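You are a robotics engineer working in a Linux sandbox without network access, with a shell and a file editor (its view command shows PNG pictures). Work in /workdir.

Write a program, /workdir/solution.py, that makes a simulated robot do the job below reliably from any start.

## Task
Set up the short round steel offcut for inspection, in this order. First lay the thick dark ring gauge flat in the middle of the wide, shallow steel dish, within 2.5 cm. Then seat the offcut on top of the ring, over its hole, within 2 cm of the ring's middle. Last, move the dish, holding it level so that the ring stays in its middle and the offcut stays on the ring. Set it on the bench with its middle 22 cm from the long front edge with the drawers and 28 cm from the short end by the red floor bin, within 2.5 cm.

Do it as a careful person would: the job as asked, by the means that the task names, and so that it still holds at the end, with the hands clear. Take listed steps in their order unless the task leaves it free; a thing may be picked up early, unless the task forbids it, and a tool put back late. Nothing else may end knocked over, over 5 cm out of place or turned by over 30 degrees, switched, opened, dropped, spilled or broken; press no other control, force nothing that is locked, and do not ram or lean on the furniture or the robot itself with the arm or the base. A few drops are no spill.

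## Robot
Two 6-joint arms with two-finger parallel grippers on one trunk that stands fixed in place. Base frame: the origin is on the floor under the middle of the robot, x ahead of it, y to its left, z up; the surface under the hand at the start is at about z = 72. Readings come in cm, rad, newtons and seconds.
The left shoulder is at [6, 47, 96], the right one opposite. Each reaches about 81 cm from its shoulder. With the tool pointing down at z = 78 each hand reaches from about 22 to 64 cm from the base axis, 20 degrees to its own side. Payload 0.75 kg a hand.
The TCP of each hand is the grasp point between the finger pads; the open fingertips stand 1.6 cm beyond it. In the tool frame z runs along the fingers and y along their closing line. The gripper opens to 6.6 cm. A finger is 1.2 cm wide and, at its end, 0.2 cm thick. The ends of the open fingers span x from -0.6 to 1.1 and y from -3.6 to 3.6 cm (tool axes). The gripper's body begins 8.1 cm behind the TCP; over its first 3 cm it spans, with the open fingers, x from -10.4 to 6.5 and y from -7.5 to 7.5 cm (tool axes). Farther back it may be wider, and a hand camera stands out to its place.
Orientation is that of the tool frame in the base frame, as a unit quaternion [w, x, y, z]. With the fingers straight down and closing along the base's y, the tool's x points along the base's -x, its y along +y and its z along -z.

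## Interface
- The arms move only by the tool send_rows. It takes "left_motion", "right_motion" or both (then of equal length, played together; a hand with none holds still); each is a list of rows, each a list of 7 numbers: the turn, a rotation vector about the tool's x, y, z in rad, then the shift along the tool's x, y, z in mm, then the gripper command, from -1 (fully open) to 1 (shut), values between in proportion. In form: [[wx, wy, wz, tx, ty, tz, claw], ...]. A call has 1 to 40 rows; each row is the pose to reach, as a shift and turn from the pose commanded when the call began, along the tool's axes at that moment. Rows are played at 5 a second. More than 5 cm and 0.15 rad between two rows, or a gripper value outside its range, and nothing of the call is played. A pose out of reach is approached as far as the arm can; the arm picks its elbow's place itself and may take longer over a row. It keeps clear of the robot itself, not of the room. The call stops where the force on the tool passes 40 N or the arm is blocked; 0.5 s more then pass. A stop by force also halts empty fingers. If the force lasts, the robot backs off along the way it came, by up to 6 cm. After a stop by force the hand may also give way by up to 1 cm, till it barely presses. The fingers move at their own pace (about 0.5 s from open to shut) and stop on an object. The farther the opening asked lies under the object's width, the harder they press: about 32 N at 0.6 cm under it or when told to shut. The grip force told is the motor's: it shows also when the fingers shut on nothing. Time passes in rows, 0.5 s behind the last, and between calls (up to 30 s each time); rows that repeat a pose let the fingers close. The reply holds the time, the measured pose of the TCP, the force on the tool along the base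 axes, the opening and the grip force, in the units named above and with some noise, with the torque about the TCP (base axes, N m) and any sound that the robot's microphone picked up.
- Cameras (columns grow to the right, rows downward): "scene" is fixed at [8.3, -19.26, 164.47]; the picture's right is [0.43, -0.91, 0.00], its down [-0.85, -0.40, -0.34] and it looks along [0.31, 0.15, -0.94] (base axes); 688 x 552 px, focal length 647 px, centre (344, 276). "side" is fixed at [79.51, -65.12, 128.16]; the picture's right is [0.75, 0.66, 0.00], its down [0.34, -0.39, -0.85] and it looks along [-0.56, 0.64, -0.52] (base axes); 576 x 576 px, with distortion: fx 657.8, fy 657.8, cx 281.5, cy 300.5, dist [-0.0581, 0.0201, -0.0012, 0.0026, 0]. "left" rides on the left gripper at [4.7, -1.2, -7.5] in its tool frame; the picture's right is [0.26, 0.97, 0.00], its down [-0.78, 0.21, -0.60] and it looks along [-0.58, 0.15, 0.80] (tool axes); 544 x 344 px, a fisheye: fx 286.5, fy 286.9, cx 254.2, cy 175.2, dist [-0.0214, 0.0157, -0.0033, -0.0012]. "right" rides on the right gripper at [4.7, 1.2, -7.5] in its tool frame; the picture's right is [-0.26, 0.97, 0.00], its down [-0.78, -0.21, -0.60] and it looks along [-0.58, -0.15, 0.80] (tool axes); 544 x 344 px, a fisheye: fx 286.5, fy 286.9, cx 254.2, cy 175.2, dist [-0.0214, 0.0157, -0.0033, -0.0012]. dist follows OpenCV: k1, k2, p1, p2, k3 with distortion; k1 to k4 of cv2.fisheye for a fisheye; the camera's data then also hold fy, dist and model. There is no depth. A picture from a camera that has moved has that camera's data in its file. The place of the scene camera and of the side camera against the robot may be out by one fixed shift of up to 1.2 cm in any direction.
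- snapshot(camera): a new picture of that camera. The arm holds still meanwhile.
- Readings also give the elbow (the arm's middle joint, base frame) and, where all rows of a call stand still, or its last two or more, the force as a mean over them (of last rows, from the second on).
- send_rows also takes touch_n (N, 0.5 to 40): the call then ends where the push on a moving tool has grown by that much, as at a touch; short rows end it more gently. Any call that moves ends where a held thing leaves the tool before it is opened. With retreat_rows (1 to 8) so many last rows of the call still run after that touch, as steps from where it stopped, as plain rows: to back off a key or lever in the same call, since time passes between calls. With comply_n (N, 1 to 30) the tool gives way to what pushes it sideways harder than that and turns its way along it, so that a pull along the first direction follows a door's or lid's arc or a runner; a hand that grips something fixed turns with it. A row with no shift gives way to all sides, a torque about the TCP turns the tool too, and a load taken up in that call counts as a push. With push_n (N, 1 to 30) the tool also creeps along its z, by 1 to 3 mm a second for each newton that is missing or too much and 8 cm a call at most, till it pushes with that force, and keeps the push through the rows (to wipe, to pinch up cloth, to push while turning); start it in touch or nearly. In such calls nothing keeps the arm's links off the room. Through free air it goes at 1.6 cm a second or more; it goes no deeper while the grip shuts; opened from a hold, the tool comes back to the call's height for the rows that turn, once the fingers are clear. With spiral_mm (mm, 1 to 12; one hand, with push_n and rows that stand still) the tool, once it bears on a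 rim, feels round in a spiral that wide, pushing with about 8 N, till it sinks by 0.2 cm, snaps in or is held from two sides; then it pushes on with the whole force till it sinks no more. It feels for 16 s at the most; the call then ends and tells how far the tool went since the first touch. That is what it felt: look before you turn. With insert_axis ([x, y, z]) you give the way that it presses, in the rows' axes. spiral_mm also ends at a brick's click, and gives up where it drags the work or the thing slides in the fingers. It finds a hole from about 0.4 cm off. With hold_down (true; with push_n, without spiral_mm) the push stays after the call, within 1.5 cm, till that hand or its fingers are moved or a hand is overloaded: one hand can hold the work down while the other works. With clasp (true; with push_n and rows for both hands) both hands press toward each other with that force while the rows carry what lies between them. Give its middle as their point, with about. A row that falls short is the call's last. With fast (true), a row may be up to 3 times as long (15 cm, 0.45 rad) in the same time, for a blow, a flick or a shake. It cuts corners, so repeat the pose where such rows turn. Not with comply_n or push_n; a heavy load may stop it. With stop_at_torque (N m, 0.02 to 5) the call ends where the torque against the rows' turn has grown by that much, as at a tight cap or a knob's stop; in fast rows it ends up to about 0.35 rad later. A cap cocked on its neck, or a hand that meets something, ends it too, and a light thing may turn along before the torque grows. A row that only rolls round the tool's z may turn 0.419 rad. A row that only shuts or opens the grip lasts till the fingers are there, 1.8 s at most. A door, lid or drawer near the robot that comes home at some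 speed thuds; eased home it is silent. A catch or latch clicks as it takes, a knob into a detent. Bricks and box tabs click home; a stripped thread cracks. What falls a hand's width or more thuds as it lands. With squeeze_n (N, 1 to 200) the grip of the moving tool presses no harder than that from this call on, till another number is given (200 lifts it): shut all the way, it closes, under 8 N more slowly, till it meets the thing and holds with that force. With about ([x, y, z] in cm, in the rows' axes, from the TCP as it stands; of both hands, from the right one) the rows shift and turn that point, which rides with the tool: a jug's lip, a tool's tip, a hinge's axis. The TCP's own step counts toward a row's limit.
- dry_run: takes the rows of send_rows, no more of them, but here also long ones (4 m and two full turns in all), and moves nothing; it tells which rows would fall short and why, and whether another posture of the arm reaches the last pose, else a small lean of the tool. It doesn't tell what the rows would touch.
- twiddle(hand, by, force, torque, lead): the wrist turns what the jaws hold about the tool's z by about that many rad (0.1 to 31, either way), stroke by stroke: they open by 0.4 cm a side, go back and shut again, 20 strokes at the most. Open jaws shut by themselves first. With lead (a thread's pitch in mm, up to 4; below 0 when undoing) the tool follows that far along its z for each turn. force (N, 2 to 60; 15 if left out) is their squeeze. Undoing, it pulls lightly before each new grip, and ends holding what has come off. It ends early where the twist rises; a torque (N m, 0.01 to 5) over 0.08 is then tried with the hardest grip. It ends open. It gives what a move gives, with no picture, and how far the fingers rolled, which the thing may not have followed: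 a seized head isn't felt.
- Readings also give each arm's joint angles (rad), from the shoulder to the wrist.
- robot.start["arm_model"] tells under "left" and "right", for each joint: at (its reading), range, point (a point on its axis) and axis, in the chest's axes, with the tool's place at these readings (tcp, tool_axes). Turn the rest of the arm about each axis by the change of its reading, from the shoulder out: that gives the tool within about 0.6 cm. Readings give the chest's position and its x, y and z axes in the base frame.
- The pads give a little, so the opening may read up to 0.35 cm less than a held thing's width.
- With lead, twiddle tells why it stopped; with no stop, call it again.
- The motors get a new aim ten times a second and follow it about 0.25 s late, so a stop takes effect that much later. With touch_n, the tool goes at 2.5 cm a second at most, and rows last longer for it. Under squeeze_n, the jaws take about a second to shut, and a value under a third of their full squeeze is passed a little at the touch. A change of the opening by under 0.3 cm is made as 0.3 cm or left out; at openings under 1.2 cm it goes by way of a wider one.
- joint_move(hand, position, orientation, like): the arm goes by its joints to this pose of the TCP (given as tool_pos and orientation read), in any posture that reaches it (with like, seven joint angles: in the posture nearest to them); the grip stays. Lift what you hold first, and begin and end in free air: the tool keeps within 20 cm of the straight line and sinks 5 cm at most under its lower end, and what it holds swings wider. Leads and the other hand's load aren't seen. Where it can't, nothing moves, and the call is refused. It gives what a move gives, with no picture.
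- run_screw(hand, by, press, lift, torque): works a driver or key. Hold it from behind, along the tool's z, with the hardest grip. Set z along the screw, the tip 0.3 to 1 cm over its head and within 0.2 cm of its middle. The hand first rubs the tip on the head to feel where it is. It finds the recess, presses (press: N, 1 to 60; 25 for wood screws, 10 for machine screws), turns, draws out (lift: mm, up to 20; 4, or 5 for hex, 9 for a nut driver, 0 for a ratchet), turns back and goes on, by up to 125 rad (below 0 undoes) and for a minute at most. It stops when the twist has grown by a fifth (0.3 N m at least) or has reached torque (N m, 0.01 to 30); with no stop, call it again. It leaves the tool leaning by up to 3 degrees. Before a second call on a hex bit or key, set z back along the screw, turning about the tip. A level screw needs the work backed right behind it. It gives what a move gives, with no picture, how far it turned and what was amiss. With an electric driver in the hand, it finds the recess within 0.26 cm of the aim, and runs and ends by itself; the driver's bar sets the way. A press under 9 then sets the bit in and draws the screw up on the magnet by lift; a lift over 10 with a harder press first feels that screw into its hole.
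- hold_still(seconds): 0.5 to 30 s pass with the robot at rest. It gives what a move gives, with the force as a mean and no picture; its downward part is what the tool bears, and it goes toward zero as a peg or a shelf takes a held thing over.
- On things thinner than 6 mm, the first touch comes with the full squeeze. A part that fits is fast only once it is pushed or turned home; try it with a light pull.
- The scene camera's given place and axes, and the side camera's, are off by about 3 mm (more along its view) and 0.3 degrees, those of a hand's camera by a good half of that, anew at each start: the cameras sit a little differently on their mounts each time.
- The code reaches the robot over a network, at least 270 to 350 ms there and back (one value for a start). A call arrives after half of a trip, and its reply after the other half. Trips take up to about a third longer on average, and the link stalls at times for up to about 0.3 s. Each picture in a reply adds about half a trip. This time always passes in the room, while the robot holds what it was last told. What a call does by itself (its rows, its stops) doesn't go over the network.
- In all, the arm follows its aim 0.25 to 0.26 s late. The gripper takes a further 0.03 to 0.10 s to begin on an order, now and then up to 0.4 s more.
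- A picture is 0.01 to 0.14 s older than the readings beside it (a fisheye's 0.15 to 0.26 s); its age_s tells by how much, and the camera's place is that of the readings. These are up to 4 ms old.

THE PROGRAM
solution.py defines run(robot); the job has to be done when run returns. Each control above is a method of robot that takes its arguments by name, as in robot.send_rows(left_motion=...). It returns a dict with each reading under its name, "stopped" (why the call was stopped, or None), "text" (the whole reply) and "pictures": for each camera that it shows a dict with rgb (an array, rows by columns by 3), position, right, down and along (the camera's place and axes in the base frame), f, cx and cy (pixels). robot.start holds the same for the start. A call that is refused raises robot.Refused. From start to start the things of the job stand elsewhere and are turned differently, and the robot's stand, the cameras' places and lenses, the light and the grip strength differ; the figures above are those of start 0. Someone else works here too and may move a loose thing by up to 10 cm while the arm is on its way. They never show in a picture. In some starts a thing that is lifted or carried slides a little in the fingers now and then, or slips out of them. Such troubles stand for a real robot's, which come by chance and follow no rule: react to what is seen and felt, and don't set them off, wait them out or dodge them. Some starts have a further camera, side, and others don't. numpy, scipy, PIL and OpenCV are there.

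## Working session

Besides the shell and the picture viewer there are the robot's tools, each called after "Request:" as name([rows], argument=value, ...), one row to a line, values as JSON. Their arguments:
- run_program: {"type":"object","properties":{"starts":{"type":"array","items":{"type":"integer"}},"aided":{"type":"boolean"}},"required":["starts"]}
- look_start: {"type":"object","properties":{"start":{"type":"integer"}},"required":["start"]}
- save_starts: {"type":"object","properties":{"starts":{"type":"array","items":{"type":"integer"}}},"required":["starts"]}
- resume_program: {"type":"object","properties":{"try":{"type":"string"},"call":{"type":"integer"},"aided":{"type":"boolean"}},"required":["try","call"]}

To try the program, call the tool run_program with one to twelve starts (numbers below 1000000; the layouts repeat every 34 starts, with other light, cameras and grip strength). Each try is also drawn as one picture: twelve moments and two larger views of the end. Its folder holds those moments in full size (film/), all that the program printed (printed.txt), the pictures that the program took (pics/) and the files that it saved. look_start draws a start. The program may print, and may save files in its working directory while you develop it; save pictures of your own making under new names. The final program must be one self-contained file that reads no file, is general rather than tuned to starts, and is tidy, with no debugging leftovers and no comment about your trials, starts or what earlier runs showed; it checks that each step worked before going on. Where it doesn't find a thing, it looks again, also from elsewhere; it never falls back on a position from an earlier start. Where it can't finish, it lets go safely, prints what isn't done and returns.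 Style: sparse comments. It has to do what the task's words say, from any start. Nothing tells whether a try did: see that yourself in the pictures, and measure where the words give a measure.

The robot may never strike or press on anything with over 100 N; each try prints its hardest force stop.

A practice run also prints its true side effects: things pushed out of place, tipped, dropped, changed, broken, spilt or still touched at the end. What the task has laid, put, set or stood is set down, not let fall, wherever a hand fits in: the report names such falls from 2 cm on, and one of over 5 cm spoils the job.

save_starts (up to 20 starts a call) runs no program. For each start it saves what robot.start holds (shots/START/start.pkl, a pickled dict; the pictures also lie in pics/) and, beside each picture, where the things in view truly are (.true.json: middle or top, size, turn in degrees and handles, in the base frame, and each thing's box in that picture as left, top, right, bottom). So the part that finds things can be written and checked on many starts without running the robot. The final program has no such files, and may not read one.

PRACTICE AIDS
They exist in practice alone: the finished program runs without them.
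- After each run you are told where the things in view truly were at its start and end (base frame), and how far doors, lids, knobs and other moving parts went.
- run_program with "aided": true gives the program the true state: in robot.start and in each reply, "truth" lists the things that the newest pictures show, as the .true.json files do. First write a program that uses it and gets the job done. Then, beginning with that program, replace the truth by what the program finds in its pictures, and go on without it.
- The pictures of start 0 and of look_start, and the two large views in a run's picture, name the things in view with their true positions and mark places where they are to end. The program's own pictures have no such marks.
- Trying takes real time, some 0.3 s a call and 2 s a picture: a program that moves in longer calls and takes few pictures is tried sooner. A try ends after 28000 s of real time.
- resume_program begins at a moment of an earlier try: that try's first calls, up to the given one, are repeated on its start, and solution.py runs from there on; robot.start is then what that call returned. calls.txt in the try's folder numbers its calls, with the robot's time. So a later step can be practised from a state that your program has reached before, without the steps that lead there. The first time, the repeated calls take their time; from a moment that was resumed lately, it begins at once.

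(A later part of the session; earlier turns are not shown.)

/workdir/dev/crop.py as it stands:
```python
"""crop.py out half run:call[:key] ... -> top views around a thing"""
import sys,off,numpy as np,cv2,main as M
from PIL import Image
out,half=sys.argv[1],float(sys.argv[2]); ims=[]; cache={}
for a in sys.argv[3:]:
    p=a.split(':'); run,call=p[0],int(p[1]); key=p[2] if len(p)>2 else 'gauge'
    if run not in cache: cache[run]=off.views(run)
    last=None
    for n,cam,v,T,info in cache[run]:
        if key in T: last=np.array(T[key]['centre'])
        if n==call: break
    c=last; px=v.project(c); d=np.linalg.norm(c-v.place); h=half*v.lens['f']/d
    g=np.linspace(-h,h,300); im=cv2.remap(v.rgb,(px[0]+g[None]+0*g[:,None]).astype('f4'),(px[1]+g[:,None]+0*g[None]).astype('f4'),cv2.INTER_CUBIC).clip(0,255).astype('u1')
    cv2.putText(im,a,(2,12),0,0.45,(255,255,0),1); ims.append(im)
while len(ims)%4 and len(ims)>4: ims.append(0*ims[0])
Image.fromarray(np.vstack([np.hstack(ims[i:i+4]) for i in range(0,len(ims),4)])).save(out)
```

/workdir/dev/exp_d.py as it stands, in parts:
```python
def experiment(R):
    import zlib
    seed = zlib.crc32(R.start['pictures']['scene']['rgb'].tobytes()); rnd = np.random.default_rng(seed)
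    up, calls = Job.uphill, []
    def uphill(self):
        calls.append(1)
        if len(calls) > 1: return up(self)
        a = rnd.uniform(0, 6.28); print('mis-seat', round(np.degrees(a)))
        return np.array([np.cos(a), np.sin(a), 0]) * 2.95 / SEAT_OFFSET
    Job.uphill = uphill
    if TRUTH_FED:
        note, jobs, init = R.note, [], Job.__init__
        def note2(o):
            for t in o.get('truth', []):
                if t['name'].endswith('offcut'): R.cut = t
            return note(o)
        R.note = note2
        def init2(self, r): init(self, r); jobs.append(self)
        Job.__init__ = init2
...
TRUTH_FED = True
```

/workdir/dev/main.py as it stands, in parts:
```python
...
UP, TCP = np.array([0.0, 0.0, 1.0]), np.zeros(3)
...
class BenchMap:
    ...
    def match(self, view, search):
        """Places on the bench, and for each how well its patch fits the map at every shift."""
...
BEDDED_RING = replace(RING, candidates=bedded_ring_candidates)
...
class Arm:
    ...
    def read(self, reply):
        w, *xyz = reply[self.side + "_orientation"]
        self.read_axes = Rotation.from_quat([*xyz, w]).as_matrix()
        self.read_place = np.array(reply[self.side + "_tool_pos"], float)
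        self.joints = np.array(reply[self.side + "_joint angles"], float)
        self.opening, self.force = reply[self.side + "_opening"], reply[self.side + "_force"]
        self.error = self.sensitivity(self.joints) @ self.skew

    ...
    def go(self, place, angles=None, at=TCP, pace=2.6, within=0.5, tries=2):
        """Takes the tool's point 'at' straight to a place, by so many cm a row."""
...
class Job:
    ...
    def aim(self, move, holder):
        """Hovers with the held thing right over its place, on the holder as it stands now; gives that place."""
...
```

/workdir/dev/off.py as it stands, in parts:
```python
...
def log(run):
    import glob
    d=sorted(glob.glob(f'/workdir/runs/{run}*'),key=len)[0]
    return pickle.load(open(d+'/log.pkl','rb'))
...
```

```bash
cd /workdir/dev; awk '/^mis-seat/{f=1} f' ../runs/024_start59/dbg.txt | grep -v "reg \|news\|find \|  go " | cut -c1-170 | head -70; grep -B6 "^Setback: the ring" ../runs/024_start5[49]/dbg.txt | cut -c1-190 | head -24
```

```text
mis-seat 267
route right offcut [31. -9. 72.] [ 29. -43.  76.] [[60, 0, 0], [15, 0, 0]] 0.2
  [47 right] 
  [50 right] 
  [53 right] 
  off [-0.1   0.31 -0.11]
  gripped offcut 2.05
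  [57 right] {'offcut': ([31.4, -10.6, 75.6], 0)}
  slid [-0.    0.06 -0.  ] 2.05
  [62 right] {'offcut': ([29.2, -44.5, 77.7], 1)}
  down [ 0.3  -0.04 -0.1 ]
  [65 right] {'offcut': ([29.6, -44.7, 76.5], 0)}
  [68 right] {'offcut': ([29.7, -45.4, 74.5], 90)}
  [71 scene] 
  [73 right] 
 survey {'dish': [29.8, -40.4, 72.0], 'ring': [29.6, -40.3, 73.4], 'offcut': [29.7, -44.0, 73.4]}
route right lying [ 30. -44.  73.] [ 36. -16.  72.] [[90, -5, 0], [45, -5, 0]] 2.5
  [76 right] 
  [79 right] 
  [81 right] 
  off [-0.1  -0.07  0.03]
  gripped offcut 2.02
  [85 right] {'offcut': ([29.2, -45.3, 77.7], 90)}
  [88 right] {'offcut': ([35.8, -17.5, 77.8], 90)}
  [91 right] {'offcut': ([35.9, -17.5, 74.0], 90)}
  down [-0.17  0.04  0.15]
  [94 right] {'offcut': ([35.5, -17.4, 73.1], 90)}
  [97 right] {'offcut': ([35.8, -17.7, 73.1], 90)}
  [100 scene] 
  [102 right] 
 survey {'dish': [29.8, -40.4, 72.0], 'ring': [29.6, -40.3, 73.4], 'offcut': [35.8, -16.3, 72.0]}
route right lying [ 36. -16.  72.] [ 31.  -16.   72.5] [[45, 20, 0], [45, -30, 0]] 1.5
  [105 right] 
  [108 right] 
  [111 right] 
  off [-0.01  0.15 -0.04]
  gripped offcut 2.05
  [115 right] {'offcut': ([36.1, -17.4, 76.3], 91)}
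  [117 right] {'offcut': ([31.4, -16.6, 75.6], 40)}
  [120 right] {'offcut': ([31.2, -16.9, 73.5], 39)}
  [123 right] {'offcut': ([31.3, -16.8, 73.8], 40)}
  down [0.3  0.3  0.22]
  [126 right] {'offcut': ([31.8, -16.5, 73.2], 41)}
  [129 right] {'offcut': ([32.5, -15.8, 72.7], 0)}
  [132 scene] 
 survey {'dish': [29.8, -40.4, 72.0], 'ring': [29.6, -40.3, 73.4], 'offcut': [32.8, -14.3, 72.0]}
route right dish [ 30. -40.  72.] [40.  9. 72.] [[0, 0, 18], [-15, 0, 18]] 4.6
route right offcut [ 33. -14.  72.] [ 30. -41.  76.] [[45, 0, 0], [15, 0, 0]] 0.1
  [135 right] 
  [138 right] 
  [141 right] 
  off [ 0.25 -0.07  0.06]
  gripped offcut 2.05
  [145 right] {'offcut': ([32.6, -15.5, 75.9], 0)}
  slid [0.11 0.09 0.  ] 2.05
  [150 right] {'offcut': ([29.5, -42.5, 77.3], 0)}
  slid [ 0.18  0.05 -0.  ] 2.05
  [153 right] {'offcut': ([29.5, -42.5, 77.2], 1)}
  slid [-0.03 -0.1  -0.  ] 2.05
  down [-0.07  0.04  0.22]
  [156 right] {'offcut': ([29.6, -42.3, 76.5], 0)}
  [159 right] 
Not done: move the dish to its place.
RESULT ring 0.3 offcut 0.6 tilt 0 goal 60.0 most dish tilt 0
../runs/024_start54/dbg.txt-    find ring [ 30.  -22.5  72. ] ->
../runs/024_start54/dbg.txt-    find ring [ 30.  -22.5  72. ] ->
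../runs/024_start54/dbg.txt-  go right [ 29.9 -22.6  81. ] [45. -0.  0.] miss [-0.13  0.17 -0.01] [-0.1  0.1  0.2]
../runs/024_start54/dbg.txt-  [12 right] 
../runs/024_start54/dbg.txt-    reg 144 86 [0.1 0.3 1.4] [-0.24  0.06 -0.08] 
../runs/024_start54/dbg.txt-    news [0.  0.  0.1] [ 0.   -0.01 -0.  ]
../runs/024_start54/dbg.txt:Setback: the ring is not where it was.
--
../runs/024_start54/dbg.txt-    reg 21 8 [0.2 0.2 1.2] [-0.19  0.09  0.02] 
../runs/024_start54/dbg.txt-    reg 19 6 [ 0.8  0.5 -3. ] [ 0.93 -1.18 -0.58] wide
../runs/024_start54/dbg.txt-  go right [ 27.1 -37.3  81. ] [ 1. -5.  0.] miss [-0.04 -0.15 -0.08] [-0.1 -0.3 -0.2]
../runs/024_start54/dbg.txt-  [76 right] 
../runs/024_start54/dbg.txt-    reg 90 54 [0.3 0.1 1.3] [-0.31  0.18 -0.01] 
../runs/024_start54/dbg.txt-    news [-0.1 -0.1 -0.1] [-0.05  0.01  0.  ]
../runs/024_start54/dbg.txt:Setback: the ring is not where it was.
--
../runs/024_start59/dbg.txt-    find ring [ 42.1 -11.4  72. ] ->
../runs/024_start59/dbg.txt-    find ring [ 42.1 -11.4  72. ] ->
../runs/024_start59/dbg.txt-  go right [ 42.3 -11.4  81. ] [45.  0.  0.] miss [-0.19 -0.18 -0.7 ] [-0.1 -1.   0.1]
../runs/024_start59/dbg.txt-  [12 right] 
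../runs/024_start59/dbg.txt-    reg 141 92 [-0.8 -1.9  1.3] [ 0.43  1.83 -0.  ] 
../runs/024_start59/dbg.txt-    news [-0.1  0.  -0. ] [-0.01 -0.01  0.01]
../runs/024_start59/dbg.txt:Setback: the ring is not where it was.
```

```bash
cd /workdir/dev; python3 - <<'EOF'
s=open('exp_d.py').read()
a=s.index("    up, calls ="); b=s.index("    if TRUTH_FED:")
s=s[:a]+"""    aim, calls = Job.aim, []
    def aim2(self, move, holder):
        target = aim(self, move, holder)
        if holder is BEDDED_RING:
            calls.append(1)
            if len(calls) == 1:
                a = rnd.uniform(0, 6.28); print('mis-seat', round(np.degrees(a)))
                target = np.r_[self.places['ring'][:2] + 2.95 * np.array([np.cos(a), np.sin(a)]), target[2]]
                move.arm.go(target + 0.8 * UP, None, move.at, pace=0.8, within=0.15)
        return target
    Job.aim = aim2
"""+s[b:]
open('exp_d.py','w').write(s)
EOF
cat main.py tail.py exp_d.py > ../solution.py
```

```text
(no output)
```

Request:
run_program(starts=[41,46,56,63,66], aided=true)

```text
start 41: the program ran to its end; ended at 341 s after 182 calls; force stops 1, the hardest at 46 N; side effects: none; picture: runs/025_start41/film.png
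truly, at the start (base frame, cm): thread ring gauge middle [37.7, -13.9, 73.2], turned -179.0 degrees; steel parts dish middle [29.8, -31.5, 74.1], turned 163.0 degrees; steel offcut middle [30.2, -16.8, 72.7], turned -12.0 degrees; bolt middle [49.0, -9.8, 72.9], turned 180.0 degrees; bronze drive nut middle [65.0, -2.0, 74.0], turned -160.0 degrees; outfeed switch middle [61.6, -34.0, 79.7], turned to 0.0 degrees (shut 0.0, open 60.0); green start button middle [61.6, -41.0, 79.1], slid to -0.0 (shut 0.0, open 0.4); infeed switch middle [61.6, -27.0, 79.7], turned to 0.0 degrees (shut 0.0, open 60.0); bronze drive nut middle [66.0, 7.0, 74.0], turned -140.0 degrees; bronze drive nut middle [66.0, -10.0, 74.0], turned 180.0 degrees; black stop button middle [61.6, -47.5, 79.1], slid to -0.0 (shut 0.0, open 0.4); blue reset button middle [61.6, -54.0, 79.1], slid to -0.0 (shut 0.0, open 0.4)
truly, at the end (base frame, cm): thread ring gauge middle [30.4, -31.9, 74.6], turned 146.0 degrees; steel parts dish middle [29.8, -31.5, 74.1], turned 163.0 degrees; steel offcut middle [30.5, -32.7, 76.5], turned 19.0 degrees; black stop button middle [61.6, -47.5, 79.1], slid to -0.0 (shut 0.0, open 0.4); green start button middle [61.6, -41.0, 79.1], slid to -0.0 (shut 0.0, open 0.4); outfeed switch middle [61.6, -34.0, 79.7], turned to 0.0 degrees (shut 0.0, open 60.0); grey jog pusher button middle [71.5, -47.5, 79.1], slid to -0.0 (shut 0.0, open 0.4); gauge jaw middle [73.0, -76.0, 76.1], slid to 0.0 (shut 0.0, open 10.0); white jog dies button middle [71.5, -41.0, 79.1], slid to -0.0 (shut 0.0, open 0.4)
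truly, parts that move: outfeed switch turns from 0 (shut) to 60 (open) degrees: 0 at the start, 0 to 0 on the way, 0 at the end; green start button slides from 0 (shut) to 4 (open) mm: -0 at the start, -0 to -0 on the way, -0 at the end; infeed switch turns from 0 (shut) to 60 (open) degrees: 0 at the start, 0 to 0 on the way, 0 at the end; black stop button slides from 0 (shut) to 4 (open) mm: -0 at the start, -0 to -0 on the way, -0 at the end; blue reset button slides from 0 (shut) to 4 (open) mm: -0 at the start, -0 to -0 on the way, -0 at the end; red emergency stop slides from 0 (shut) to 6 (open) mm: 0 at the start, 0 to 0 on the way, 0 at the end; yellow zero button slides from 0 (shut) to 4 (open) mm: -0 at the start, -0 to -0 on the way, -0 at the end; grey jog pusher button slides from 0 (shut) to 4 (open) mm: -0 at the start, -0 to -0 on the way, -0 at the end
Setback: the right arm stopped in row 6 (right hand): the held thing left the tool; the commanded pose is now the measured one.
mis-seat 208
Setback: the right arm stopped in row 5 (right hand): the force on the tool passed its limit at 46 N (the readings are from after the stop); the commanded pose 
Not done: move the dish to its place.
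RESULT ring 0.7 offcut 0.8 tilt 0 goal 43.9 most dish tilt 0

start 46: the program ran to its end; ended at 288 s after 154 calls; force stops 0; side effects: none; picture: runs/025_start46/film.png
truly, at the start (base frame, cm): thread ring gauge middle [35.2, -30.2, 73.2], turned -90.0 degrees; steel parts dish middle [42.8, -44.7, 74.1], turned -61.0 degrees; steel offcut middle [40.2, -24.7, 72.7], turned 23.0 degrees; steel bench top top [49.0, -65.0, 72.0], turned -180.0 degrees; bolt middle [49.0, -22.2, 72.9], turned 180.0 degrees; outfeed switch middle [61.6, -39.0, 79.7], turned to 0.0 degrees (shut 0.0, open 60.0); infeed switch middle [61.6, -32.0, 79.7], turned to 0.0 degrees (shut 0.0, open 60.0); green start button middle [61.6, -46.0, 79.1], slid to -0.0 (shut 0.0, open 0.4); black stop button middle [61.6, -52.5, 79.1], slid to -0.0 (shut 0.0, open 0.4); bronze drive nut middle [65.0, -7.0, 74.0], turned -160.0 degrees; blue reset button middle [61.6, -59.0, 79.1], slid to -0.0 (shut 0.0, open 0.4); bronze drive nut middle [66.0, 2.0, 74.0], turned -140.0 degrees; bronze drive nut middle [66.0, -15.0, 74.0], turned 180.0 degrees
truly, at the end (base frame, cm): thread ring gauge middle [43.1, -45.0, 74.6], turned -113.0 degrees; steel parts dish middle [42.8, -44.7, 74.1], turned -61.0 degrees; steel offcut middle [42.6, -45.7, 76.5], turned -17.0 degrees; steel bench top top [49.0, -65.0, 72.0], turned -180.0 degrees; blue reset button middle [61.6, -59.0, 79.1], slid to -0.0 (shut 0.0, open 0.4); red emergency stop middle [63.0, -66.3, 80.9], slid to 0.0 (shut 0.0, open 0.6); black stop button middle [61.6, -52.5, 79.1], slid to -0.0 (shut 0.0, open 0.4); green start button middle [61.6, -46.0, 79.1], slid to -0.0 (shut 0.0, open 0.4); outfeed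 switch middle [61.6, -39.0, 79.7], turned to 0.0 degrees (shut 0.0, open 60.0); yellow zero button middle [71.5, -59.0, 79.1], slid to -0.0 (shut 0.0, open 0.4); infeed switch middle [61.6, -32.0, 79.7], turned to 0.0 degrees (shut 0.0, open 60.0)
truly, parts that move: outfeed switch turns from 0 (shut) to 60 (open) degrees: 0 at the start, 0 to 0 on the way, 0 at the end; infeed switch turns from 0 (shut) to 60 (open) degrees: 0 at the start, 0 to 0 on the way, 0 at the end; green start button slides from 0 (shut) to 4 (open) mm: -0 at the start, -0 to -0 on the way, -0 at the end; black stop button slides from 0 (shut) to 4 (open) mm: -0 at the start, -0 to -0 on the way, -0 at the end; blue reset button slides from 0 (shut) to 4 (open) mm: -0 at the start, -0 to -0 on the way, -0 at the end; red emergency stop slides from 0 (shut) to 6 (open) mm: 0 at the start, 0 to 0 on the way, 0 at the end; yellow zero button slides from 0 (shut) to 4 (open) mm: -0 at the start, -0 to -0 on the way, -0 at the end; grey jog pusher button slides from 0 (shut) to 4 (open) mm: -0 at the start, -0 to -0 on the way, -0 at the end
Setback: the right arm stopped in row 8 (right hand): the held thing left the tool; the commanded pose is now the measured one.
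mis-seat 226
Not done: move the dish to its place.
RESULT ring 0.4 offcut 0.9 tilt 0 goal 52.1 most dish tilt 0

start 56: the program ran to its end; ended at 439 s after 224 calls; force stops 0; side effects: none; picture: runs/025_start56/film.png
truly, at the start (base frame, cm): thread ring gauge middle [55.1, -18.8, 73.2], turned 109.0 degrees; steel parts dish middle [44.6, -33.8, 74.1], turned -104.0 degrees; steel offcut middle [45.8, -18.8, 72.7], turned 133.0 degrees; bolt middle [59.0, -8.2, 72.9], turned 180.0 degrees; infeed switch middle [71.6, -27.0, 79.7], turned to 0.0 degrees (shut 0.0, open 60.0); left bench drawer middle [42.5, -10.0, 60.3], slid to 0.0 (shut 0.0, open 38.0); outfeed switch middle [71.6, -34.0, 79.7], turned to 0.0 degrees (shut 0.0, open 60.0); green start button middle [71.6, -41.0, 79.1], slid to -0.0 (shut 0.0, open 0.4); black stop button middle [71.6, -47.5, 79.1], slid to -0.0 (shut 0.0, open 0.4)
truly, at the end (base frame, cm): thread ring gauge middle [45.0, -33.3, 74.6], turned 97.0 degrees; steel parts dish middle [44.6, -33.8, 74.1], turned -104.0 degrees; steel offcut middle [42.7, -32.6, 76.5], turned 119.0 degrees; blue reset button middle [71.6, -54.0, 79.1], slid to -0.0 (shut 0.0, open 0.4); black stop button middle [71.6, -47.5, 79.1], slid to -0.0 (shut 0.0, open 0.4); green start button middle [71.6, -41.0, 79.1], slid to -0.0 (shut 0.0, open 0.4)
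truly, parts that move: infeed switch turns from 0 (shut) to 60 (open) degrees: 0 at the start, 0 to 0 on the way, 0 at the end; left bench drawer slides from 0 (shut) to 380 (open) mm: 0 at the start, 0 to 0 on the way, 0 at the end; outfeed switch turns from 0 (shut) to 60 (open) degrees: 0 at the start, 0 to 0 on the way, 0 at the end; green start button slides from 0 (shut) to 4 (open) mm: -0 at the start, -0 to -0 on the way, -0 at the end; black stop button slides from 0 (shut) to 4 (open) mm: -0 at the start, -0 to -0 on the way, -0 at the end; red emergency stop slides from 0 (shut) to 6 (open) mm: 0 at the start, 0 to 0 on the way, 0 at the end; blue reset button slides from 0 (shut) to 4 (open) mm: -0 at the start, -0 to -0 on the way, -0 at the end; coolant pump switch turns from 0 (shut) to 60 (open) degrees: 60 at the start, 60 to 60 on the way, 60 at the end
Setback: the ring is not where it was.
mis-seat 174
Setback: the offcut is not where it was.
Setback: the offcut is not where it was.
Setback: the offcut is not where it was.
Setback: the offcut can't be found.
Setback: the offcut is not where it was.
Setback: the offcut is not where it was.
Setback: the offcut can't be found.
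Setback: the offcut is not where it was.
Not done: seat the offcut on the ring; move the dish to its place.
RESULT ring 0.6 offcut 2.4 tilt 0 goal 45.8 most dish tilt 0

start 63: the program ran to its end; ended at 173 s after 90 calls; force stops 0; side effects: none; picture: runs/025_start63/film.png
truly, at the start (base frame, cm): thread ring gauge middle [49.3, -7.9, 73.2], turned 126.0 degrees; steel parts dish middle [45.2, -32.6, 74.1], turned -10.0 degrees; steel offcut middle [30.4, -2.1, 72.7], turned -38.0 degrees; steel bench top top [54.0, -65.0, 72.0], turned 180.0 degrees; infeed switch middle [66.6, -32.0, 79.7], turned to 0.0 degrees (shut 0.0, open 60.0); outfeed switch middle [66.6, -39.0, 79.7], turned to 0.0 degrees (shut 0.0, open 60.0); bolt middle [54.0, 1.7, 72.9], turned 180.0 degrees; green start button middle [66.6, -46.0, 79.1], slid to -0.0 (shut 0.0, open 0.4); black stop button middle [66.6, -52.5, 79.1], slid to -0.0 (shut 0.0, open 0.4); coolant pump switch middle [76.5, -32.0, 79.7], turned to 60.0 degrees (shut 0.0, open 60.0); work lamp switch middle [76.5, -39.0, 79.7], turned to 60.0 degrees (shut 0.0, open 60.0); white jog dies button middle [76.5, -46.0, 79.1], slid to -0.0 (shut 0.0, open 0.4); left bench drawer middle [37.5, -15.0, 60.3], slid to 0.0 (shut 0.0, open 38.0); bronze drive nut middle [71.0, -15.0, 74.0], turned 180.0 degrees; grey jog pusher button middle [76.5, -52.5, 79.1], slid to -0.0 (shut 0.0, open 0.4); bronze drive nut middle [71.0, 2.0, 74.0], turned -140.0 degrees
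truly, at the end (base frame, cm): thread ring gauge middle [45.8, -32.1, 74.6], turned 111.0 degrees; steel parts dish middle [45.2, -32.6, 74.1], turned -10.0 degrees; steel offcut middle [45.7, -32.7, 76.5], turned -143.0 degrees; steel bench top top [54.0, -65.0, 72.0], turned 180.0 degrees; red emergency stop middle [68.0, -66.3, 80.9], slid to 0.0 (shut 0.0, open 0.6); green start button middle [66.6, -46.0, 79.1], slid to -0.0 (shut 0.0, open 0.4); outfeed switch middle [66.6, -39.0, 79.7], turned to 0.0 degrees (shut 0.0, open 60.0)
truly, parts that move: infeed switch turns from 0 (shut) to 60 (open) degrees: 0 at the start, 0 to 0 on the way, 0 at the end; outfeed switch turns from 0 (shut) to 60 (open) degrees: 0 at the start, 0 to 0 on the way, 0 at the end; green start button slides from 0 (shut) to 4 (open) mm: -0 at the start, -0 to -0 on the way, -0 at the end; black stop button slides from 0 (shut) to 4 (open) mm: -0 at the start, -0 to -0 on the way, -0 at the end; coolant pump switch turns from 0 (shut) to 60 (open) degrees: 60 at the start, 60 to 60 on the way, 60 at the end; work lamp switch turns from 0 (shut) to 60 (open) degrees: 60 at the start, 60 to 60 on the way, 60 at the end; white jog dies button slides from 0 (shut) to 4 (open) mm: -0 at the start, -0 to -0 on the way, -0 at the end; left bench drawer slides from 0 (shut) to 380 (open) mm: 0 at the start, 0 to 0 on the way, 0 at the end
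mis-seat 282
Not done: move the dish to its place.
RESULT ring 0.8 offcut 0.6 tilt 180 goal 39.8 most dish tilt 0

start 66: the program ran to its end; ended at 164 s after 86 calls; force stops 0; side effects: none; picture: runs/025_start66/film.png
truly, at the start (base frame, cm): thread ring gauge middle [45.6, -10.4, 73.2], turned -29.0 degrees; steel parts dish middle [29.9, -24.3, 74.1], turned -99.0 degrees; steel offcut middle [37.2, -3.1, 72.7], turned 153.0 degrees; steel bench top top [54.0, -65.0, 72.0], turned -180.0 degrees; infeed switch middle [66.6, -32.0, 79.7], turned to 0.0 degrees (shut 0.0, open 60.0); bolt middle [54.0, -1.0, 72.9], turned 180.0 degrees; outfeed switch middle [66.6, -39.0, 79.7], turned to 0.0 degrees (shut 0.0, open 60.0); green start button middle [66.6, -46.0, 79.1], slid to -0.0 (shut 0.0, open 0.4); left bench drawer middle [37.5, -15.0, 60.3], slid to 0.0 (shut 0.0, open 38.0)
truly, at the end (base frame, cm): thread ring gauge middle [30.0, -24.1, 74.6], turned -26.0 degrees; steel parts dish middle [29.9, -24.3, 74.1], turned -99.0 degrees; steel offcut middle [29.8, -25.0, 76.5], turned 97.0 degrees; steel bench top top [54.0, -65.0, 72.0], turned -180.0 degrees; red emergency stop middle [68.0, -66.3, 80.9], slid to 0.0 (shut 0.0, open 0.6); black stop button middle [66.6, -52.5, 79.1], slid to -0.0 (shut 0.0, open 0.4); outfeed switch middle [66.6, -39.0, 79.7], turned to 0.0 degrees (shut 0.0, open 60.0)
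truly, parts that move: infeed switch turns from 0 (shut) to 60 (open) degrees: 0 at the start, 0 to 0 on the way, 0 at the end; outfeed switch turns from 0 (shut) to 60 (open) degrees: 0 at the start, 0 to 0 on the way, 0 at the end; green start button slides from 0 (shut) to 4 (open) mm: -0 at the start, -0 to -0 on the way, -0 at the end; left bench drawer slides from 0 (shut) to 380 (open) mm: 0 at the start, 0 to 0 on the way, 0 at the end; blue reset button slides from 0 (shut) to 4 (open) mm: -0 at the start, -0 to -0 on the way, -0 at the end; black stop button slides from 0 (shut) to 4 (open) mm: -0 at the start, -0 to -0 on the way, -0 at the end; yellow zero button slides from 0 (shut) to 4 (open) mm: -0 at the start, -0 to -0 on the way, -0 at the end; grey jog pusher button slides from 0 (shut) to 4 (open) mm: -0 at the start, -0 to -0 on the way, -0 at the end
mis-seat 18
Not done: move the dish to its place.
RESULT ring 0.2 offcut 0.9 tilt 180 goal 33.2 most dish tilt 0
```

```bash
cd /workdir/dev; for s in 41 46; do echo == $s; grep -B9 -A5 "!! call" ../runs/025_start$s/dbg.txt | grep -v "reg \|news\|find " | cut -c1-175; done; echo == 56; awk '/^mis-seat/{f=1} f' ../runs/025_start56/dbg.txt | grep -v "reg \|news\|  go \|find ring\|find dish\|->$" | cut -c1-150 | head -40
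```

```text
== 41
  [17 right] {'gauge': ([37.6, -14.2, 76.1], 1)}
  slid [-0.15  0.03 -0.  ] 5.1
  go right [ 34.9 -18.2  75. ] [40. -1. -0.] miss [0.18 0.51 0.29] [-0.   1.2  0.7]
  go right [ 34.9 -18.2  75. ] [40. -1. -0.] miss [ 0.14 -0.04  0.27] [-0.   0.2 -0.3]
  go right [ 34.9 -18.2  76.9] [37. -0. -0.] miss [-0.29 -0.11 -0.29] [ 0.  -0.7  0.3]
  go right [ 34.9 -18.2  76.9] [37. -0. -0.] miss [ 0.19  0.19 -0.02] [0.  0.4 0. ]
  !! call 22 stopped in row 6 (right hand): the held thing left the tool; the commanded pose is now the measured one ['stopped in row 6 (right hand): the held thing left the t
  go right [ 32.6 -23.7  81. ] [34.  1.  0.] miss [-0.05 -0.03 -0.21] [ 0.  -0.4 -0.1]
  [25 right] {'gauge': ([34.7, -22.2, 73.2], 0)}
Setback: the right arm stopped in row 6 (right hand): the held thing left the tool; the commanded pose is now the measured one.
--
  go right [ 26.5 -32.5  73.4] [15. -5.  0.] miss [-0.14  0.14  0.04] [-0.2 -0.1  0.2]
  go right [ 26.5 -32.5  73.4] [15. -5.  0.] miss [ 0.05 -0.19  0.02] [0.2 0.1 0.1]
  [92 right] 
  !! call 93 stopped in row 5 (right hand): the force on the tool passed its limit at 46 N (the readings are from after the stop); the commanded pose is now the measured one [
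  go right [ 27.  -32.3  81. ] [15. -5. -0.] miss [ 0.04 -0.23 -0.18] [ 0.1 -0.1  0.1]
  [95 right] {'gauge': ([29.9, -31.6, 74.6], 0)}
Setback: the right arm stopped in row 5 (right hand): the force on the tool passed its limit at 46 N (the readings are from after the stop); the commanded pose is now the meas
== 46
  go right [ 35.7 -29.4  72. ] [30.  0.  0.] miss [0.21 0.15 0.06] [-0.1 -0.1  0. ]
  [12 right] 
  off [ 0.27 -0.01  0.12]
  gripped ring 5.24
  !! call 14 stopped in row 8 (right hand): the held thing left the tool; the commanded pose is now the measured one ['stopped in row 8 (right hand): the held thing left the t
  go right [ 35.6 -29.7  81. ] [31. -1.  0.] miss [-0.08  0.03 -0.26] [-0.2 -0.6  0.1]
  [17 right] {'gauge': ([34.8, -30.5, 73.2], 0)}
Setback: the right arm stopped in row 8 (right hand): the held thing left the tool; the commanded pose is now the measured one.
== 56
mis-seat 174
  down [0.39 0.3  0.05]
  [71 right] {'offcut': ([42.7, -32.6, 76.6], 0)}
  [74 right] {'offcut': ([42.7, -32.6, 76.5], 0)}
  [77 scene] 
    find offcut [ 41.  -17.5  72. ] -> [ 42.6  -32.79] 0.71 [ 36.48 -42.78] 0.22
    find offcut [ 44.8 -33.1  73.4] -> [ 42.72 -32.44] 0.66 [ 39.61 -38.06] 0.20
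    find offcut [ 45.2 -32.6  75.9] -> [ 42.9  -31.83] 0.60 [ 44.94 -30.84] 0.13
 survey {'dish': [44.8, -33.1, 72.0], 'ring': [45.2, -32.6, 73.4], 'offcut': [42.9, -31.8, 75.9]}
route right dish [ 45. -33.  72.] [40.  9. 72.] [[-30, 0, 18], [-30, 0, 18]] 0.9
route right offcut [ 43. -32.  76.] [ 45. -33.  76.] [[15, 0, 0], [15, 0, 0]] 0.1
  [79 right] 
    find offcut [ 42.9 -31.8  75.9] -> [ 42.74 -31.93] 0.43 [ 41.48 -30.08] 0.17
    find offcut [ 42.9 -31.8  75.9] -> [ 42.74 -31.93] 0.42 [ 43.81 -32.74] 0.01
  [82 right] 
    find offcut [ 42.7 -31.9  75.9] -> [ 42.63 -31.94] 0.26 [ 40.9  -30.42] 0.26
    find offcut [ 42.7 -31.9  75.9] -> [ 42.63 -31.94] 0.27 [ 42.8  -31.57] 0.06
  [84 right] 
Setback: the offcut is not where it was.
  [87 scene] 
    find offcut [ 41.  -17.5  72. ] -> [ 42.6  -32.79] 0.72 [ 36.45 -42.78] 0.24
    find offcut [ 44.8 -33.1  73.4] -> [ 42.71 -32.43] 0.68 [ 39.62 -38.07] 0.18
    find offcut [ 45.2 -32.6  75.9] -> [ 42.9  -31.83] 0.59 [ 44.93 -30.83] 0.13
  [89 right] 
    find offcut [ 42.9 -31.8  72. ] -> [ 43.5  -31.91] 0.63 [ 47.42 -40.55] 0.28
    find offcut [ 44.8 -33.1  73.4] -> [ 43.22 -31.93] 0.82 [ 43.04 -29.79] 0.20
    find offcut [ 45.2 -32.6  75.9] -> [ 42.76 -31.95] 0.75 [ 46.56 -34.73] 0.13
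  [91 right] 
    find offcut [ 44.8 -33.1  72. ] -> [ 43.13 -31.8 ] 0.74 [ 51.5  -37.81] 0.19
    find offcut [ 44.8 -33.1  73.4] -> [ 43.   -31.86] 0.88 [ 43.18 -28.9 ] 0.27
    find offcut [ 45.2 -32.6  75.9] -> [ 42.78 -31.97] 0.79 [ 44.83 -31.33] 0.09
 survey {'dish': [44.8, -33.1, 72.0], 'ring': [45.2, -32.6, 73.4], 'offcut': [42.8, -32.0, 75.9]}
route right dish [ 45. -33.  72.] [40.  9. 72.] [[-30, 0, 18], [-30, 0, 18]] 0.9
route right offcut [ 43. -32.  76.] [ 45. -33.  76.] [[15, 0, 0], [15, 0, 0]] 0.1
  [93 right] 
    find offcut [ 42.8 -32.   75.9] -> [ 42.73 -31.93] 0.61 [ 41.73 -29.97] 0.26
  [96 right] 
    find offcut [ 42.7 -31.9  75.9] -> [ 40.93 -30.46] 0.29 [ 42.62 -31.95] 0.27
    find offcut [ 42.7 -31.9  75.9] -> [ 42.62 -31.96] 0.27 [ 42.85 -31.57] 0.06
  [98 right] 
```

```bash
cd /workdir/dev; python3 - <<'EOF'
import off
for run,calls in(('025_start46',(13,14)),('022_start61',(53,54)),('025_start41',(13,14,15,16,18,19,20,21,22,90,91,93,94))):
    L=[x for x in off.log(run) if x[0] not in('start','look','follow')]
    for c in calls:
        n,kw,o=L[c-1]
        if n=='send_rows': print(run,c,len(kw['right_motion']),[round(x,1) for x in kw['right_motion'][-1]],o['clock'],o['right_opening'],o['right_grip_force'],o['right_force'],o['right_tool_pos'])
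EOF
sed -n '/route right lying/,/call 93/p' ../runs/025_start41/dbg.txt | grep -v "reg \|news" | cut -c1-150 | head -30
python3 crop.py /tmp/c.png 4 025_start56:79:offcut 025_start56:82:offcut 025_start56:91:offcut 025_start41:92:offcut 025_start41:89:offcut 025_start41:95:offcut 025_start46:12 025_start46:17
```

```text
025_start46 13 3 [0.0, 0.0, 0.0, 0.0, 0.0, 0.0, 1.0] 27.6 5.24 30.1 [-1.4, 0.9, -1.2] [35.74, -30.0, 74.1]
025_start46 14 8 [0.0, 0.0, 0.0, 7.4, -1.6, -27.1, 1.0] 30.2 0.0 21.2 [2.9, 1.4, 0.2] [35.3, -30.53, 76.78]
022_start61 53 3 [0.0, 0.0, 0.0, 0.0, 0.0, 0.0, 1.0] 126.8 5.25 33.4 [-4.5, -8.0, 4.6] [32.56, 3.34, 73.89]
022_start61 54 8 [0.0, -0.0, 0.0, -8.0, -2.3, -42.1, 1.0] 129.8 0.0 26.1 [0.4, -0.5, -0.9] [32.54, 2.78, 75.99]
025_start41 14 3 [0.0, 0.0, 0.0, 0.0, 0.0, 0.0, 1.0] 30.8 5.13 33.2 [-3.6, -3.4, 3.8] [37.7, -13.71, 73.56]
025_start41 15 9 [0.0, -0.0, 0.0, -5.6, -0.5, -43.2, 1.0] 33.5 5.1 32.3 [9.6, 10.2, -12.9] [37.54, -14.0, 75.87]
025_start41 16 4 [0.0, -0.0, 0.0, -3.3, 0.5, -7.6, 1.0] 35.1 5.1 32.2 [7.5, 6.1, -12.1] [37.6, -14.0, 76.46]
025_start41 18 7 [-0.0, -0.0, 0.1, 46.5, -17.2, -1.3, 1.0] 38.3 5.1 32.7 [12.3, 12.3, -11.4] [35.63, -18.14, 76.95]
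025_start41 19 3 [0.0, 0.1, -0.0, 11.9, -3.7, 14.2, 1.0] 39.8 5.1 32.6 [2.0, 3.4, -0.4] [35.59, -18.64, 76.93]
025_start41 20 4 [-0.0, -0.0, 0.1, -4.2, 3.6, -28.4, 1.0] 41.5 5.1 32.6 [7.9, 7.1, -12.7] [35.2, -18.71, 78.27]
025_start41 21 3 [0.0, -0.0, -0.0, -10.8, -1.7, -6.2, 1.0] 43.0 5.1 32.4 [-1.8, -2.1, -11.1] [35.64, -18.42, 78.55]
025_start41 22 14 [-0.0, 0.0, 0.1, 134.3, -61.9, -1.4, 1.0] 45.4 0.0 17.2 [0.1, 0.6, -0.2] [33.16, -23.99, 79.27]
025_start41 90 8 [-0.0, 0.0, -0.0, 4.1, 3.6, 68.5, 0.1] 170.2 3.05 0.2 [4.2, 2.5, 5.5] [27.19, -32.93, 77.83]
025_start41 91 3 [0.0, -0.0, -0.0, -7.9, -2.2, -2.1, 0.1] 171.6 3.05 0.2 [-6.6, -3.6, 4.3] [27.37, -33.24, 77.81]
025_start41 93 5 [-0.0, 0.0, 0.0, 7.7, 3.2, 28.8, 0.1] 173.9 3.05 0.1 [-2.9, -3.4, 4.3] [27.18, -33.0, 76.38]
025_start41 94 7 [0.0, -0.0, 0.0, -6.3, -0.7, -49.4, 0.1] 176.2 3.05 0.1 [-2.5, -0.5, -11.0] [27.65, -33.15, 80.58]
route right lying [ 26. -33.  73.] [ 36. -16.  72.] [[15, -5, 0], [45, -5, 0]] 5.5
  go right [ 27.4 -32.3  87. ] [15. -5.  0.] miss [0.32 0.04 0.21] [0.  0.1 0.2]
  go right [ 26.5 -32.5  73.4] [15. -5.  0.] miss [ 0.12 -0.13 -0.09] [ 0.1  0.  -0.4]
  [89 right] 
    find offcut [ 26.5 -32.5  73.4] -> [ 26.49 -32.55] 0.90
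  go right [ 26.5 -32.5  73.4] [15. -5.  0.] miss [-0.14  0.14  0.04] [-0.2 -0.1  0.2]
  go right [ 26.5 -32.5  73.4] [15. -5.  0.] miss [ 0.05 -0.19  0.02] [0.2 0.1 0.1]
  [92 right] 
    find offcut [ 26.5 -32.5  73.4] -> [ 26.49 -32.55] 0.90
  !! call 93 stopped in row 5 (right hand): the force on the tool passed its limit at 46 N (the readings are from after the stop); the commanded pose 
route right lying [ 26. -33.  73.] [ 36. -16.  72.] [[15, -5, 0], [45, -5, 0]] 5.1
  go right [ 27.3 -32.3  87. ] [15. -5.  0.] miss [ 0.04 -0.31  0.13] [-0.2 -0.3 -0.2]
  go right [ 26.4 -32.5  73.4] [15. -5.  0.] miss [ 0.02 -0.09 -0.06] [0.2 0.2 0.2]
  [103 right] 
    find offcut [ 26.4 -32.5  73.4] -> [ 26.4  -32.55] 0.90
  go right [ 26.4 -32.5  73.4] [15. -5.  0.] miss [0.06 0.01 0.15] [-0.   0.2 -0.1]
  go right [ 26.4 -32.5  73.4] [15. -5.  0.] miss [-0.02  0.08 -0.05] [ 0.1  0.2 -0.1]
  [106 right] 
    find offcut [ 26.4 -32.5  73.4] -> [ 26.4  -32.55] 0.90
  go right [ 26.4 -32.5  73.4] [15. -5.  0.] miss [-0.06  0.02 -0.1 ] [ 0.  -0.3  0. ]
  [108 right] {'gauge': ([30.1, -31.6, 74.6], 0), 'offcut': ([27.0, -33.2, 74.5], 90)}
    find offcut [ 26.4 -32.5  73.4] -> [ 26.3  -32.55] 0.90
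  off [-0.  -0.  -0.1]
  gripped offcut 2.05
  go right [ 26.2 -32.6  76.9] [15. -6.  0.] miss [-0.04 -0.22  0.17] [ 0.1 -0.1  0. ]
  [111 right] {'gauge': ([30.3, -31.9, 74.6], 0), 'offcut': ([27.0, -33.4, 78.2], 90)}
  go right [ 36.  -16.   76.9] [45. -5.  0.] miss [-0.2   0.09 -0.17] [ 0.2 -0.8 -0.5]
  [113 right] {'offcut': ([36.5, -16.3, 77.7], 90)}
  go right [ 36.  -16.   72.9] [45. -5.  0.] miss [ 0.21 -0.05 -0.12] [-0.1  0.3  0.2]
  go right [ 36.  -16.   72.9] [45. -5.  0.] miss [-0.25 -0.07 -0.2 ] [-0.1 -0.4 -0.1]
```

View /tmp/c.png

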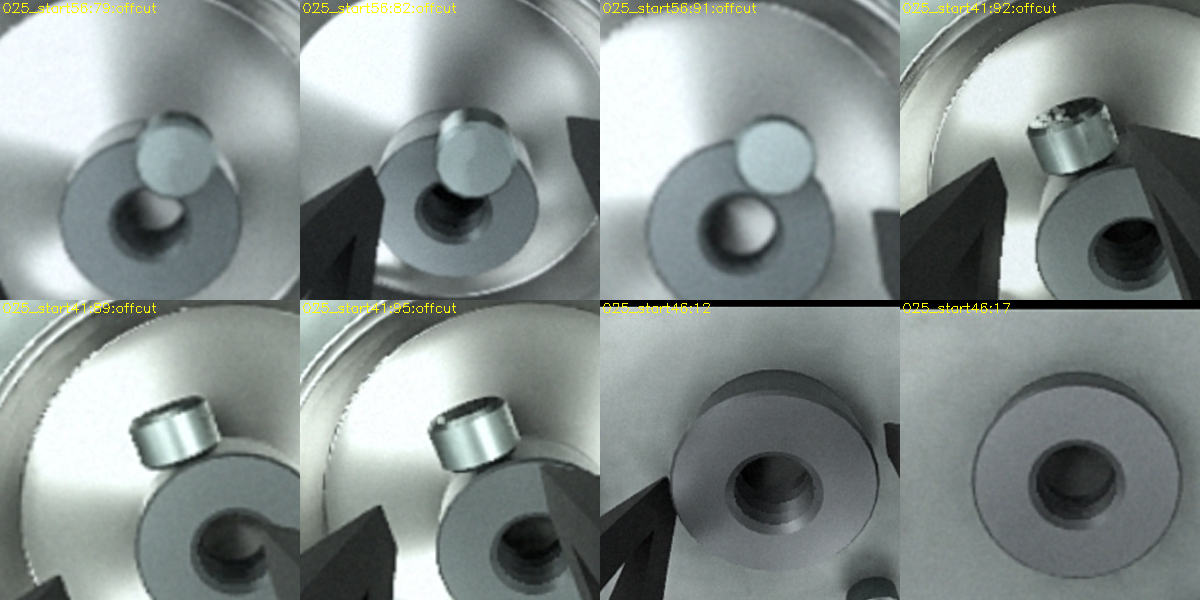

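```bash
cd /workdir/dev; python3 - <<'EOF'
import glob,re,collections
rows=collections.defaultdict(list)
for f in sorted(glob.glob('/workdir/runs/0[12][0-9]_*/dbg.txt')):
    if int(f.split('/')[-2][:3])<13: continue
    L=open(f).read().split('\n')
    for i,l in enumerate(L):
        m=re.match(r'  gripped (ring|offcut) ([\d.]+)',l)
        if m:
            out='ok'
            for k in L[i+1:]:
                if 'left the tool' in k or 'slipped' in k or 'missed' in k: out=f.split('/')[-2]+k[4:14]; break
                if k.startswith(('  down',' survey')): break
            rows[m[1],round(float(m[2]),2)].append(out)
for k in sorted(rows): print(k,len(rows[k]),[x for x in rows[k] if x!='ok'])
EOF
```

```text
('offcut', 1.98) 1 []
('offcut', 2.0) 1 []
('offcut', 2.02) 2 []
('offcut', 2.03) 4 []
('offcut', 2.04) 7 []
('offcut', 2.05) 28 []
('offcut', 2.06) 12 []
('offcut', 2.07) 16 []
('offcut', 2.08) 1 []
('ring', 5.0) 2 []
('ring', 5.01) 1 []
('ring', 5.02) 5 []
('ring', 5.03) 6 []
('ring', 5.04) 2 []
('ring', 5.05) 1 []
('ring', 5.07) 3 []
('ring', 5.08) 3 []
('ring', 5.09) 3 []
('ring', 5.1) 3 []
('ring', 5.12) 4 []
('ring', 5.13) 1 ['025_start41 call 22 s']
('ring', 5.14) 2 ['017_start19 call 34 s']
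('ring', 5.15) 1 []
('ring', 5.16) 1 []
('ring', 5.17) 2 ['016_start10 call 39 s']
('ring', 5.18) 5 []
('ring', 5.2) 3 []
('ring', 5.21) 1 []
('ring', 5.22) 2 ['017_start18 call 27 s']
('ring', 5.23) 3 []
('ring', 5.24) 9 ['013_start0 call 26 s', '015_start4 call 26 s', '025_start46 call 14 s']
('ring', 5.25) 2 ['022_start61 call 54 s']
('ring', 5.26) 5 []
('ring', 5.28) 1 []
```

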